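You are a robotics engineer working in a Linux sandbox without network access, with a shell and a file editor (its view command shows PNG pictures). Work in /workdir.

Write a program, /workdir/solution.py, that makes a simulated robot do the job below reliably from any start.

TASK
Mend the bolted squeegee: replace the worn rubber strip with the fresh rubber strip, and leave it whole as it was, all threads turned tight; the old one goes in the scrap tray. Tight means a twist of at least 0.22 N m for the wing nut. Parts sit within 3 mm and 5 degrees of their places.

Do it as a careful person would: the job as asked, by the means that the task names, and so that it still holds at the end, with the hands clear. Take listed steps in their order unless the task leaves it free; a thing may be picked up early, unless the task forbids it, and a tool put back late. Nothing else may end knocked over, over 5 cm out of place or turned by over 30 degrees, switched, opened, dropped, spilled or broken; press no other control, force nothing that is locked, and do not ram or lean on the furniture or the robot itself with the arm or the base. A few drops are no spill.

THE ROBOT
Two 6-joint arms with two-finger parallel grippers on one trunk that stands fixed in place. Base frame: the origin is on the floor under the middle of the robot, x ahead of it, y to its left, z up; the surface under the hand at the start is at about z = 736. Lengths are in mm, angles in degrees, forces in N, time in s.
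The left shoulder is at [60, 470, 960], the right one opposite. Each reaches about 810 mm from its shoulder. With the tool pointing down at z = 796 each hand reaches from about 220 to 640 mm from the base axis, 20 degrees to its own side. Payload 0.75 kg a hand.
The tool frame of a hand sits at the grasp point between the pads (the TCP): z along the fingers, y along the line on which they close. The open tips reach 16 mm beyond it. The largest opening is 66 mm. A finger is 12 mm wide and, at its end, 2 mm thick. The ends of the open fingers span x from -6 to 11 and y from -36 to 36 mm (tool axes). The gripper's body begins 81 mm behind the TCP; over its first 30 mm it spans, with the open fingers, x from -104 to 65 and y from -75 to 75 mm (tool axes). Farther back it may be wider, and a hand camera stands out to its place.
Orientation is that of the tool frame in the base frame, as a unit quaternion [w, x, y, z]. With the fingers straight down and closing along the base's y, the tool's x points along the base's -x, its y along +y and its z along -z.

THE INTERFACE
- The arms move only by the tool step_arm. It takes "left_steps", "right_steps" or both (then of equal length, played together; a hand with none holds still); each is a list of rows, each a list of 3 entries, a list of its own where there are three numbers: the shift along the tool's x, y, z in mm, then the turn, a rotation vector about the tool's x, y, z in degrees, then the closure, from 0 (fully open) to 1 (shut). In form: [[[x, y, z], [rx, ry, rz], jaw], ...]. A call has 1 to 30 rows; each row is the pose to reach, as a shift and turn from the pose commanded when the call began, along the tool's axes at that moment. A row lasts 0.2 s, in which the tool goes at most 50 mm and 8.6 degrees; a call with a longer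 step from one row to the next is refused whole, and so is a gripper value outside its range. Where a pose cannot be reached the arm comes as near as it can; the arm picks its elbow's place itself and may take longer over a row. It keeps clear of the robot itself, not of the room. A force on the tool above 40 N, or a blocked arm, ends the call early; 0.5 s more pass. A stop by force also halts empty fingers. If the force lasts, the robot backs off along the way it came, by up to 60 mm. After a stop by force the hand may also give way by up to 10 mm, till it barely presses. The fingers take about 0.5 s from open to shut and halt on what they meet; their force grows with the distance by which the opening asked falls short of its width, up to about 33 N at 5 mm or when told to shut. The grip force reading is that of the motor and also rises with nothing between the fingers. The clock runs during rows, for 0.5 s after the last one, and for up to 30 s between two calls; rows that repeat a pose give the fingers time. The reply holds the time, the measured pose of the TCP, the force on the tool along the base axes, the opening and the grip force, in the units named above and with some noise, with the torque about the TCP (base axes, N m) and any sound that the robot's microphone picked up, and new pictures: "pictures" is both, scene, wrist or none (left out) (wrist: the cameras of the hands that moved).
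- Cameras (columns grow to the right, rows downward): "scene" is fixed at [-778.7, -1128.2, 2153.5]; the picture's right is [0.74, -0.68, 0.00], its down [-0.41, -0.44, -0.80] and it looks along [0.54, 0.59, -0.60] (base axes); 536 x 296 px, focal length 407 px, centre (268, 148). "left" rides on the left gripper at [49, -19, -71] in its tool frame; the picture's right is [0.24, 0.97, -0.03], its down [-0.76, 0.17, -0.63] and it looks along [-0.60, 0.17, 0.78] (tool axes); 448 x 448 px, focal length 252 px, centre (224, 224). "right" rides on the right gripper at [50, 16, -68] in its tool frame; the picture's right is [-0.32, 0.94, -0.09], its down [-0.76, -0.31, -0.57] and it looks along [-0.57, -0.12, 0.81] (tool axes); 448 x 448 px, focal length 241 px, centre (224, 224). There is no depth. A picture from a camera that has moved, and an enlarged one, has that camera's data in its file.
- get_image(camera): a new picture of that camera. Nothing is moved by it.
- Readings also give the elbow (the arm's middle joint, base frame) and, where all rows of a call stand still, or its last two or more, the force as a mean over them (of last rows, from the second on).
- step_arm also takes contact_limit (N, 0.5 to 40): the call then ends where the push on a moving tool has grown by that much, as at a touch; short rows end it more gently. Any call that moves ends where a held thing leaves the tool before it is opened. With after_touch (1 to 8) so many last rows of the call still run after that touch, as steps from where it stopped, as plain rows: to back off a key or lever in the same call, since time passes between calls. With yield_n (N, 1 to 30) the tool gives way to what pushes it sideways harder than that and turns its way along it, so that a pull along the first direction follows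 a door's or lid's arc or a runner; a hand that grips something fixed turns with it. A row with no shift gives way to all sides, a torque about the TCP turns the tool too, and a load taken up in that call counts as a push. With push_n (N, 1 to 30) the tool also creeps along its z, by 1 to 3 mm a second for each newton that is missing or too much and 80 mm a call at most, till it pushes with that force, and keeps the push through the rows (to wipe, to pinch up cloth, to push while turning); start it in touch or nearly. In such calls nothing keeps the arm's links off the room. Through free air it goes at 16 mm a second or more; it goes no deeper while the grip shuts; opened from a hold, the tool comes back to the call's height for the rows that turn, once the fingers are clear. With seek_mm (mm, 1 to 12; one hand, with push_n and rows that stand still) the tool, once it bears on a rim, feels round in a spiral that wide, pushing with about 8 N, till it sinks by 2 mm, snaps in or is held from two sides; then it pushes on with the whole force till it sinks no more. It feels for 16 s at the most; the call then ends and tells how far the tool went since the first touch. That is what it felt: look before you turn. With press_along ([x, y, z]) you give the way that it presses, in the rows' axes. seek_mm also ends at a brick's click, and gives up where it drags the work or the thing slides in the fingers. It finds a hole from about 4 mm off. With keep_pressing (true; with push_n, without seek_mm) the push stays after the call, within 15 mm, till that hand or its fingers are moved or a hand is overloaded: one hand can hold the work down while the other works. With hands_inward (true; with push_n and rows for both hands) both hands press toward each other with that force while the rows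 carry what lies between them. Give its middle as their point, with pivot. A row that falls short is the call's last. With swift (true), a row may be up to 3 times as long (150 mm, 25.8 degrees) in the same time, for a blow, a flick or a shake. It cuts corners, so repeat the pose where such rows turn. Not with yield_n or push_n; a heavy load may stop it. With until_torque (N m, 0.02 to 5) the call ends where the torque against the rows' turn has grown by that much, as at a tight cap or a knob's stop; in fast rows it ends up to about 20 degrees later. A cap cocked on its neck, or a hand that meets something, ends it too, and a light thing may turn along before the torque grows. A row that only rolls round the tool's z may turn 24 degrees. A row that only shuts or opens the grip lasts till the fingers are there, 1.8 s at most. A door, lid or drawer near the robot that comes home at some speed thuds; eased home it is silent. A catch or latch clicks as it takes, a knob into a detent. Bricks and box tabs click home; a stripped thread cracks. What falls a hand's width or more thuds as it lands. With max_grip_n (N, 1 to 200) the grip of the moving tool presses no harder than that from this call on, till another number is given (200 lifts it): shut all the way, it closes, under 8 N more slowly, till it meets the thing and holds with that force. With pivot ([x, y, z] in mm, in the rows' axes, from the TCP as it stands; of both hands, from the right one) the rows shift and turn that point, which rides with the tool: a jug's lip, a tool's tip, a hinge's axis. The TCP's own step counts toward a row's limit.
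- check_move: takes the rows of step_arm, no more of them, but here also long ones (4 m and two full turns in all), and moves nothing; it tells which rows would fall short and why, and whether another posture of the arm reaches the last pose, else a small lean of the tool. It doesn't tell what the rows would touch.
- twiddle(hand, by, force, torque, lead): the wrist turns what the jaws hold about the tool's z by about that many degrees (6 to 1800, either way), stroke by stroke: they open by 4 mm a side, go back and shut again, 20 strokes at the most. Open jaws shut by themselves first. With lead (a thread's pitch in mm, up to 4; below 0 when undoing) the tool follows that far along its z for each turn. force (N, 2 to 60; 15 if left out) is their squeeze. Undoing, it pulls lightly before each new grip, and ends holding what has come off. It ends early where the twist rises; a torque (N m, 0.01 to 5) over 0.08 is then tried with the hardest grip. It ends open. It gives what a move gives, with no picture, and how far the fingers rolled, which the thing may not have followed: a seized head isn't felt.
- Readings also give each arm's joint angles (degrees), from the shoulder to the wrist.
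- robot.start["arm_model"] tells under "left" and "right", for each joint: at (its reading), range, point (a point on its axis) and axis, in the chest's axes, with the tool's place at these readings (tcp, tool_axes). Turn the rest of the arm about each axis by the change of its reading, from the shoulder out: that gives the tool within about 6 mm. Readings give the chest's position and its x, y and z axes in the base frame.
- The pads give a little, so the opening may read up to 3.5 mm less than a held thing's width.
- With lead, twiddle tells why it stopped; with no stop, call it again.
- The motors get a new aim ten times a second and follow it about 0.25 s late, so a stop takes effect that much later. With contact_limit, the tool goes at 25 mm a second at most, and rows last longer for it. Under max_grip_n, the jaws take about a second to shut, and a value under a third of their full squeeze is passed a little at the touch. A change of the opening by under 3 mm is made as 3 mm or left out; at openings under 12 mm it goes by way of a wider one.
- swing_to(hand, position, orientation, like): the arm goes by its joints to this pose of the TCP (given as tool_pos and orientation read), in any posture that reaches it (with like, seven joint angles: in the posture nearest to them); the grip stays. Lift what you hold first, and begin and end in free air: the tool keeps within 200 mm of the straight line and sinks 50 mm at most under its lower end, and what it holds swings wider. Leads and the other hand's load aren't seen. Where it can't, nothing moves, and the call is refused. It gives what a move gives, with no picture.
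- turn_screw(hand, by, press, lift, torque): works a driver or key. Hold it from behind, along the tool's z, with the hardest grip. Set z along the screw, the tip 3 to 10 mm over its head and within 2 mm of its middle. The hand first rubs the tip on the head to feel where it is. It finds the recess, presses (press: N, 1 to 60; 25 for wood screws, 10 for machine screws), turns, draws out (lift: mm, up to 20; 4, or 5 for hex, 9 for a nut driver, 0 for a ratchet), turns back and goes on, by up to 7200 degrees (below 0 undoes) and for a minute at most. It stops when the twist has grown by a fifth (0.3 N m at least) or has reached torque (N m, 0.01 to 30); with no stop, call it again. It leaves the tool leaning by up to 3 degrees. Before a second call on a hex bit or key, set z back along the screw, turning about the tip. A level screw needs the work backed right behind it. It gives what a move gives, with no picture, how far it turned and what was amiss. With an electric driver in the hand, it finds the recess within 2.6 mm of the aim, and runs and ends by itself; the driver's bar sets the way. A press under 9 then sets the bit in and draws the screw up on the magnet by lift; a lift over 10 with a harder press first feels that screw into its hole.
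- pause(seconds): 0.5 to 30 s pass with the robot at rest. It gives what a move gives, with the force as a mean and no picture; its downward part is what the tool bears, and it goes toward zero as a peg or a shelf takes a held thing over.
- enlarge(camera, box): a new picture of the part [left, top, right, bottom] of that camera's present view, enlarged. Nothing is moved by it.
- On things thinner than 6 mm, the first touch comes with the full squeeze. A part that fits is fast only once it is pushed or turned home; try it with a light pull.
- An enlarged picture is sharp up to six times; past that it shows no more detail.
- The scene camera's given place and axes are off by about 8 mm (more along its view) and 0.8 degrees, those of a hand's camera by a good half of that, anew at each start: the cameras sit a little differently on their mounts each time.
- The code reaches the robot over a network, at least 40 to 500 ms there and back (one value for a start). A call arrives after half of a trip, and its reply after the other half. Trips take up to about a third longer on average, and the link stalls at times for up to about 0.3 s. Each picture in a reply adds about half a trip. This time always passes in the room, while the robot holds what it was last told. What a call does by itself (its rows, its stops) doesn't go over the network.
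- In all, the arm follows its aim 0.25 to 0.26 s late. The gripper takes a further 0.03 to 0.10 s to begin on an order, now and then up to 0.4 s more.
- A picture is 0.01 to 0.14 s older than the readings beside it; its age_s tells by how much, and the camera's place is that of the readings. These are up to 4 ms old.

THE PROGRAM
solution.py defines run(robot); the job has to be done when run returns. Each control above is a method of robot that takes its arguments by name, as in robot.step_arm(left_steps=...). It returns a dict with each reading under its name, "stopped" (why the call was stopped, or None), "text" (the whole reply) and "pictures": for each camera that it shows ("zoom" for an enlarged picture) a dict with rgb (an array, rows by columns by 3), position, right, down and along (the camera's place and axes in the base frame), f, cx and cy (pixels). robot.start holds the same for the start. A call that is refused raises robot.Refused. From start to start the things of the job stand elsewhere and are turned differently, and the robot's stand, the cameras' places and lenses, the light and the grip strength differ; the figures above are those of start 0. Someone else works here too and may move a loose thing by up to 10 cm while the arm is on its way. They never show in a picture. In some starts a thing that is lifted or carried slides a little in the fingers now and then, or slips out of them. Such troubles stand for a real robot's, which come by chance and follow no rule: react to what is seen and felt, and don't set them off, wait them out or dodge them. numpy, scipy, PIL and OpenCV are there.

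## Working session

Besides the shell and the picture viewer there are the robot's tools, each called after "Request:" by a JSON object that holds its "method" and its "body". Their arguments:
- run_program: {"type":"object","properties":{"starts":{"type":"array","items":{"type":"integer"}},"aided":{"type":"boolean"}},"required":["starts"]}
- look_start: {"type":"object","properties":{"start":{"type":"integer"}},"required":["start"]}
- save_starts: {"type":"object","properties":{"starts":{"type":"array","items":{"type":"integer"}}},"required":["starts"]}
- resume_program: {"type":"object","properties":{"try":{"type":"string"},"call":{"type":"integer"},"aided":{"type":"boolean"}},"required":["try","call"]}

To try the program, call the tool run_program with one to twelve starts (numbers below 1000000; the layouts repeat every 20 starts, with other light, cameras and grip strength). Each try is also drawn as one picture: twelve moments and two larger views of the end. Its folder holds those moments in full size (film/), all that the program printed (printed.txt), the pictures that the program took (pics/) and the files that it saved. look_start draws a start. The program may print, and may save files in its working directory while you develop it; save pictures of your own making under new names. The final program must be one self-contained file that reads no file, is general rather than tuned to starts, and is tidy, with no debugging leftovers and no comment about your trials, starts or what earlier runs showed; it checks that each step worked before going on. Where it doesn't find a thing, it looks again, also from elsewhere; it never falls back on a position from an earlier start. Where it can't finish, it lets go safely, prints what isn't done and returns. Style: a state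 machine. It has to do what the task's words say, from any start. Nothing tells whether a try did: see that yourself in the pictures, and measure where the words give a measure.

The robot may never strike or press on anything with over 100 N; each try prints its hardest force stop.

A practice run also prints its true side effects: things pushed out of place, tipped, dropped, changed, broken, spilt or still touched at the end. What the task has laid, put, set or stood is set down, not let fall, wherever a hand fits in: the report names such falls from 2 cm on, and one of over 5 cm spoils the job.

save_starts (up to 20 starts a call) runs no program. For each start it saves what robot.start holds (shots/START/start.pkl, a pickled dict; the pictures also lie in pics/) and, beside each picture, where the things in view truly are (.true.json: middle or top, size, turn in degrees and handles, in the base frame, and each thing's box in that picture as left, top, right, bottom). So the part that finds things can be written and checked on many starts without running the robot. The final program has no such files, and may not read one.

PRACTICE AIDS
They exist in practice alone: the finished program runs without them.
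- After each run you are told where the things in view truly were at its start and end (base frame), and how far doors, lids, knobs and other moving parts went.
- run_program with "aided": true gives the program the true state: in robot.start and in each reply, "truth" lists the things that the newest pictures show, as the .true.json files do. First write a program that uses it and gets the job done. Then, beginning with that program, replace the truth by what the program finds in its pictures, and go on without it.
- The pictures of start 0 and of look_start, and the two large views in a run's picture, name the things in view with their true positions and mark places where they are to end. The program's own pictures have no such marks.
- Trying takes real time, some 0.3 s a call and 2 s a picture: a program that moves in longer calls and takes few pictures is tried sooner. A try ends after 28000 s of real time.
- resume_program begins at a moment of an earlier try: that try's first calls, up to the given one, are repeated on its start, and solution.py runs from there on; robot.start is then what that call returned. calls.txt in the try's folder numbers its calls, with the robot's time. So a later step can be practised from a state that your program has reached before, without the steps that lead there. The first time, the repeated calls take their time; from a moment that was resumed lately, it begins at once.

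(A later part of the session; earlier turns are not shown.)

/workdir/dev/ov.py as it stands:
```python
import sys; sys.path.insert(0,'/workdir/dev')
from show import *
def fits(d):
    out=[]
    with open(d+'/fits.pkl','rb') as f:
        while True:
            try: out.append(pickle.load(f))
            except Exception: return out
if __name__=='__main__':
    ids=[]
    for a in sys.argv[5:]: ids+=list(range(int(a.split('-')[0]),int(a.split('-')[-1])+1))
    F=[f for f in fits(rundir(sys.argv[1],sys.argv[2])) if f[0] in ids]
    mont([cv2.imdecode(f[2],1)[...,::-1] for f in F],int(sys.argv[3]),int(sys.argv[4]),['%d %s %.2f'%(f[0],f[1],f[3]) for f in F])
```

```bash
cd /workdir && tail -n +132 runs/020_start0/out.txt | sed 's/fr\[[^ ]* [^ ]* [^ ]* cl\[[^ ]* [^ ]* [^ ]* //; s/wo\[.*//' | cut -c1-170 | head -56; python3 dev/show.py 20 0
```

```text
541   SEE squeegee 0.93  [364.  157.2 734.1] h -2.4 d [-0.7  0.4  0.7 -0.   0.6 -0.1] 
541 === STATE pick wing nut
542 l move [361.4 155.9 849.9] err [ 0.5 -0.6 -1.4  0.   0.1 -0.1] q5 -47
543 l move [523.4 518.7 849.9] err [ 0.8 -1.8  1.1  0.  -0.3  0. ] q5 -14
544 l move [523.4 518.7 797.6] err [ 1.6 -0.5 -0.3 -0.2 -0.3  0.3] q5 -13
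545     true wi[522, 513, 758]/-96/0 wi[515, 433, 758]/-96/0 
545   SEE wing nut 0.91  [523.4 518.7 745.1] h 173.9 d [ 0.  -0.  -0.3 -0.  -0.  19.8] 
546 l move [523.4 518.7 787.2] err [ 1.8 -0.6  0.9 -0.2 -0.5  0.1] q5 -13
547 l move [523.4 518.7 767.2] err [ 2.4 -0.3  1.  -0.1 -0.4  0. ] q5 -13
548     true wi[522, 513, 758]/-96/0 wi[515, 433, 758]/-96/0 
548   SEE wing nut 0.91  [523.8 518.7 745.9] h 174.8 d [ 0.4  0.   0.7 -0.   0.   0.9] 
551 l settle 3 [ 0.3 -0.2 -0.5 -0.  -0.   0. ]
552 l grip 0 33.3
553     true wi[523, 514, 758]/-96/0 wi[515, 433, 758]/-96/0 
553   SEE wing nut 0.90  [523.5 519.4 745.7] h 174.8 d [-0.3  0.7 -0.1 -0.3  0.3  0. ] loc [ 0.1  0.5 22.7]
554 l move [523.6 518.9 793.5] err [ 0.6  0.1  1.3  0.  -0.3  0. ] q5 -13
555     true wi[522, 514, 782]/-96/0 wi[515, 433, 758]/-96/0 
555   SEE wing nut 0.88  [522.9 519.4 769.2] h 174.1 d [ 0.1  0.1 -0.2  0.  -0.4 -0.7] loc [-0.   0.6 23. ]
555 === STATE fit_on wing nut
556 l move [522.9 518.8 849.9] err [ 1.   0.1  0.7 -0.   0.  -0.2] q5 -13
558 l move [367.6 228.7 849.9] err [ 0.5 -1.3  2.  -0.3 -0.3 -0.2] q5 150
559 l move [367.6 228.7 809.8] err [ 1.3 -1.2  1.3 -0.1 -0.  -0.2] q5 150
560     true wi[363, 227, 798]/23/1 
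560   SEE wing nut 0.90  [365.7 229.7 785.5] h -66.9 d [-0.   0.  -0.  -0.2 -0.2  0.2] loc [-0.1  0.6 23. ]
560   SEE squeegee 0.63  [363.4 158.6 733.2] h -2.2 d [-0.7  1.4 -0.9 -0.2  0.3  0.2] 
562 l move [366.8 229.9 802. ] err [ 0.8 -0.1  0.9 -0.1 -0.2  0.2] q5 150
564 l settle 2 [ 0.1  0.1  0.2 -0.2  0.2  0.3]
565     true wi[364, 227, 791]/23/1 
565   SEE wing nut 0.87  [366.  229.8 778.7] h -67.3 d [-0.   0.  -0.1  0.  -0.  -0. ] loc [-0.1  0.6 23.1]
565   SEE squeegee 0.61  [363.3 158.6 733.5] h -2.2 d [-0.1 -0.   0.2 -0.1  0.4 -0. ] 
567 l move [366.8 229.9 802.3] err [ 0.3 -0.   0.4 -0.2  0.2  0.3] q5 150
568 l move [366.8 229.9 792.7] err [ 0.6  0.2 -0.4 -0.   0.2  0.5] q5 150
569     true wi[363, 227, 783]/22/0 
570 press 5 [366.3 229.8 793. ]
572 roll 290 q5 -139 tw 0.11 0.28 [365.9 229.5 791.9] 33.3
573 press 0 [365.9 229.5 791.9]
574 l grip 43 43.3
575 l move [365.9 229.4 821.9] err [ 0.3  0.   0.4  0.  -0.1  0. ] q5 -139
576     true wi[363, 227, 782]/93/0 
576   SEE squeegee 0.37 FAIL [365.9 157.1 733.5] h -1.4 d [ 2.6 -1.5  0.   0.   0.1  0.9] 
576 !!! SETBACK fit_on the wing nut is not where it was
Traceback (most recent call last):
  File "/workdir/dev/harness.py", line 66, in go
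    else: M.run(R)
          ~~~~~^^^
  File "/workdir/dev/main.py", line 1070, in run
    state = state()
  File "/workdir/dev/harness.py", line 53, in g
    try: return f(s,*a)
                ~^^^^^^
  File "/workdir/dev/main.py", line 1034, in fit_on
    self.observe(part)
    ~~~~~~~~~~~~^^^^^^
  File "/workdir/dev/main.py", line 724, in observe
    raise Setback(f"the {thing.name} is not where it was")
main.Setback: the wing nut is not where it was
[(0, 'l'), (5, 'l'), (8, 'l'), (11, 'l'), (19, 'l'), (21, 'r'), (22, 'r'), (23, 'z'), (24, 'z'), (30, 'l'), (33, 'r'), (35, 'r'), (46, 'r'), (48, 'r'), (53, 'r'), (57, 'l'), (60, 'l'), (64, 'l'), (66, 'l'), (70, 'l'), (71, 'z'), (77, 'l'), (78, 'z'), (84, 'l'), (87, 'l'), (91, 'l'), (94, 'l'), (99, 'l'), (101, 'l'), (106, 'l'), (107, 'z'), (110, 'l'), (111, 'z'), (115, 'l'), (118, 'l'), (122, 'l'), (125, 'l'), (130, 'l'), (132, 'l'), (137, 'l'), (138, 'z'), (142, 'l'), (143, 'z'), (146, 'l'), (153, 'l')]
```

```bash
cd /workdir && python3 dev/ov.py 20 0 4 440 456 458 493 500 529 533 560 565 576 && cp pics/m.png pics/m1.png && python3 dev/show.py 20 0 3 448 111 138 143
```

```text
(no output)
```

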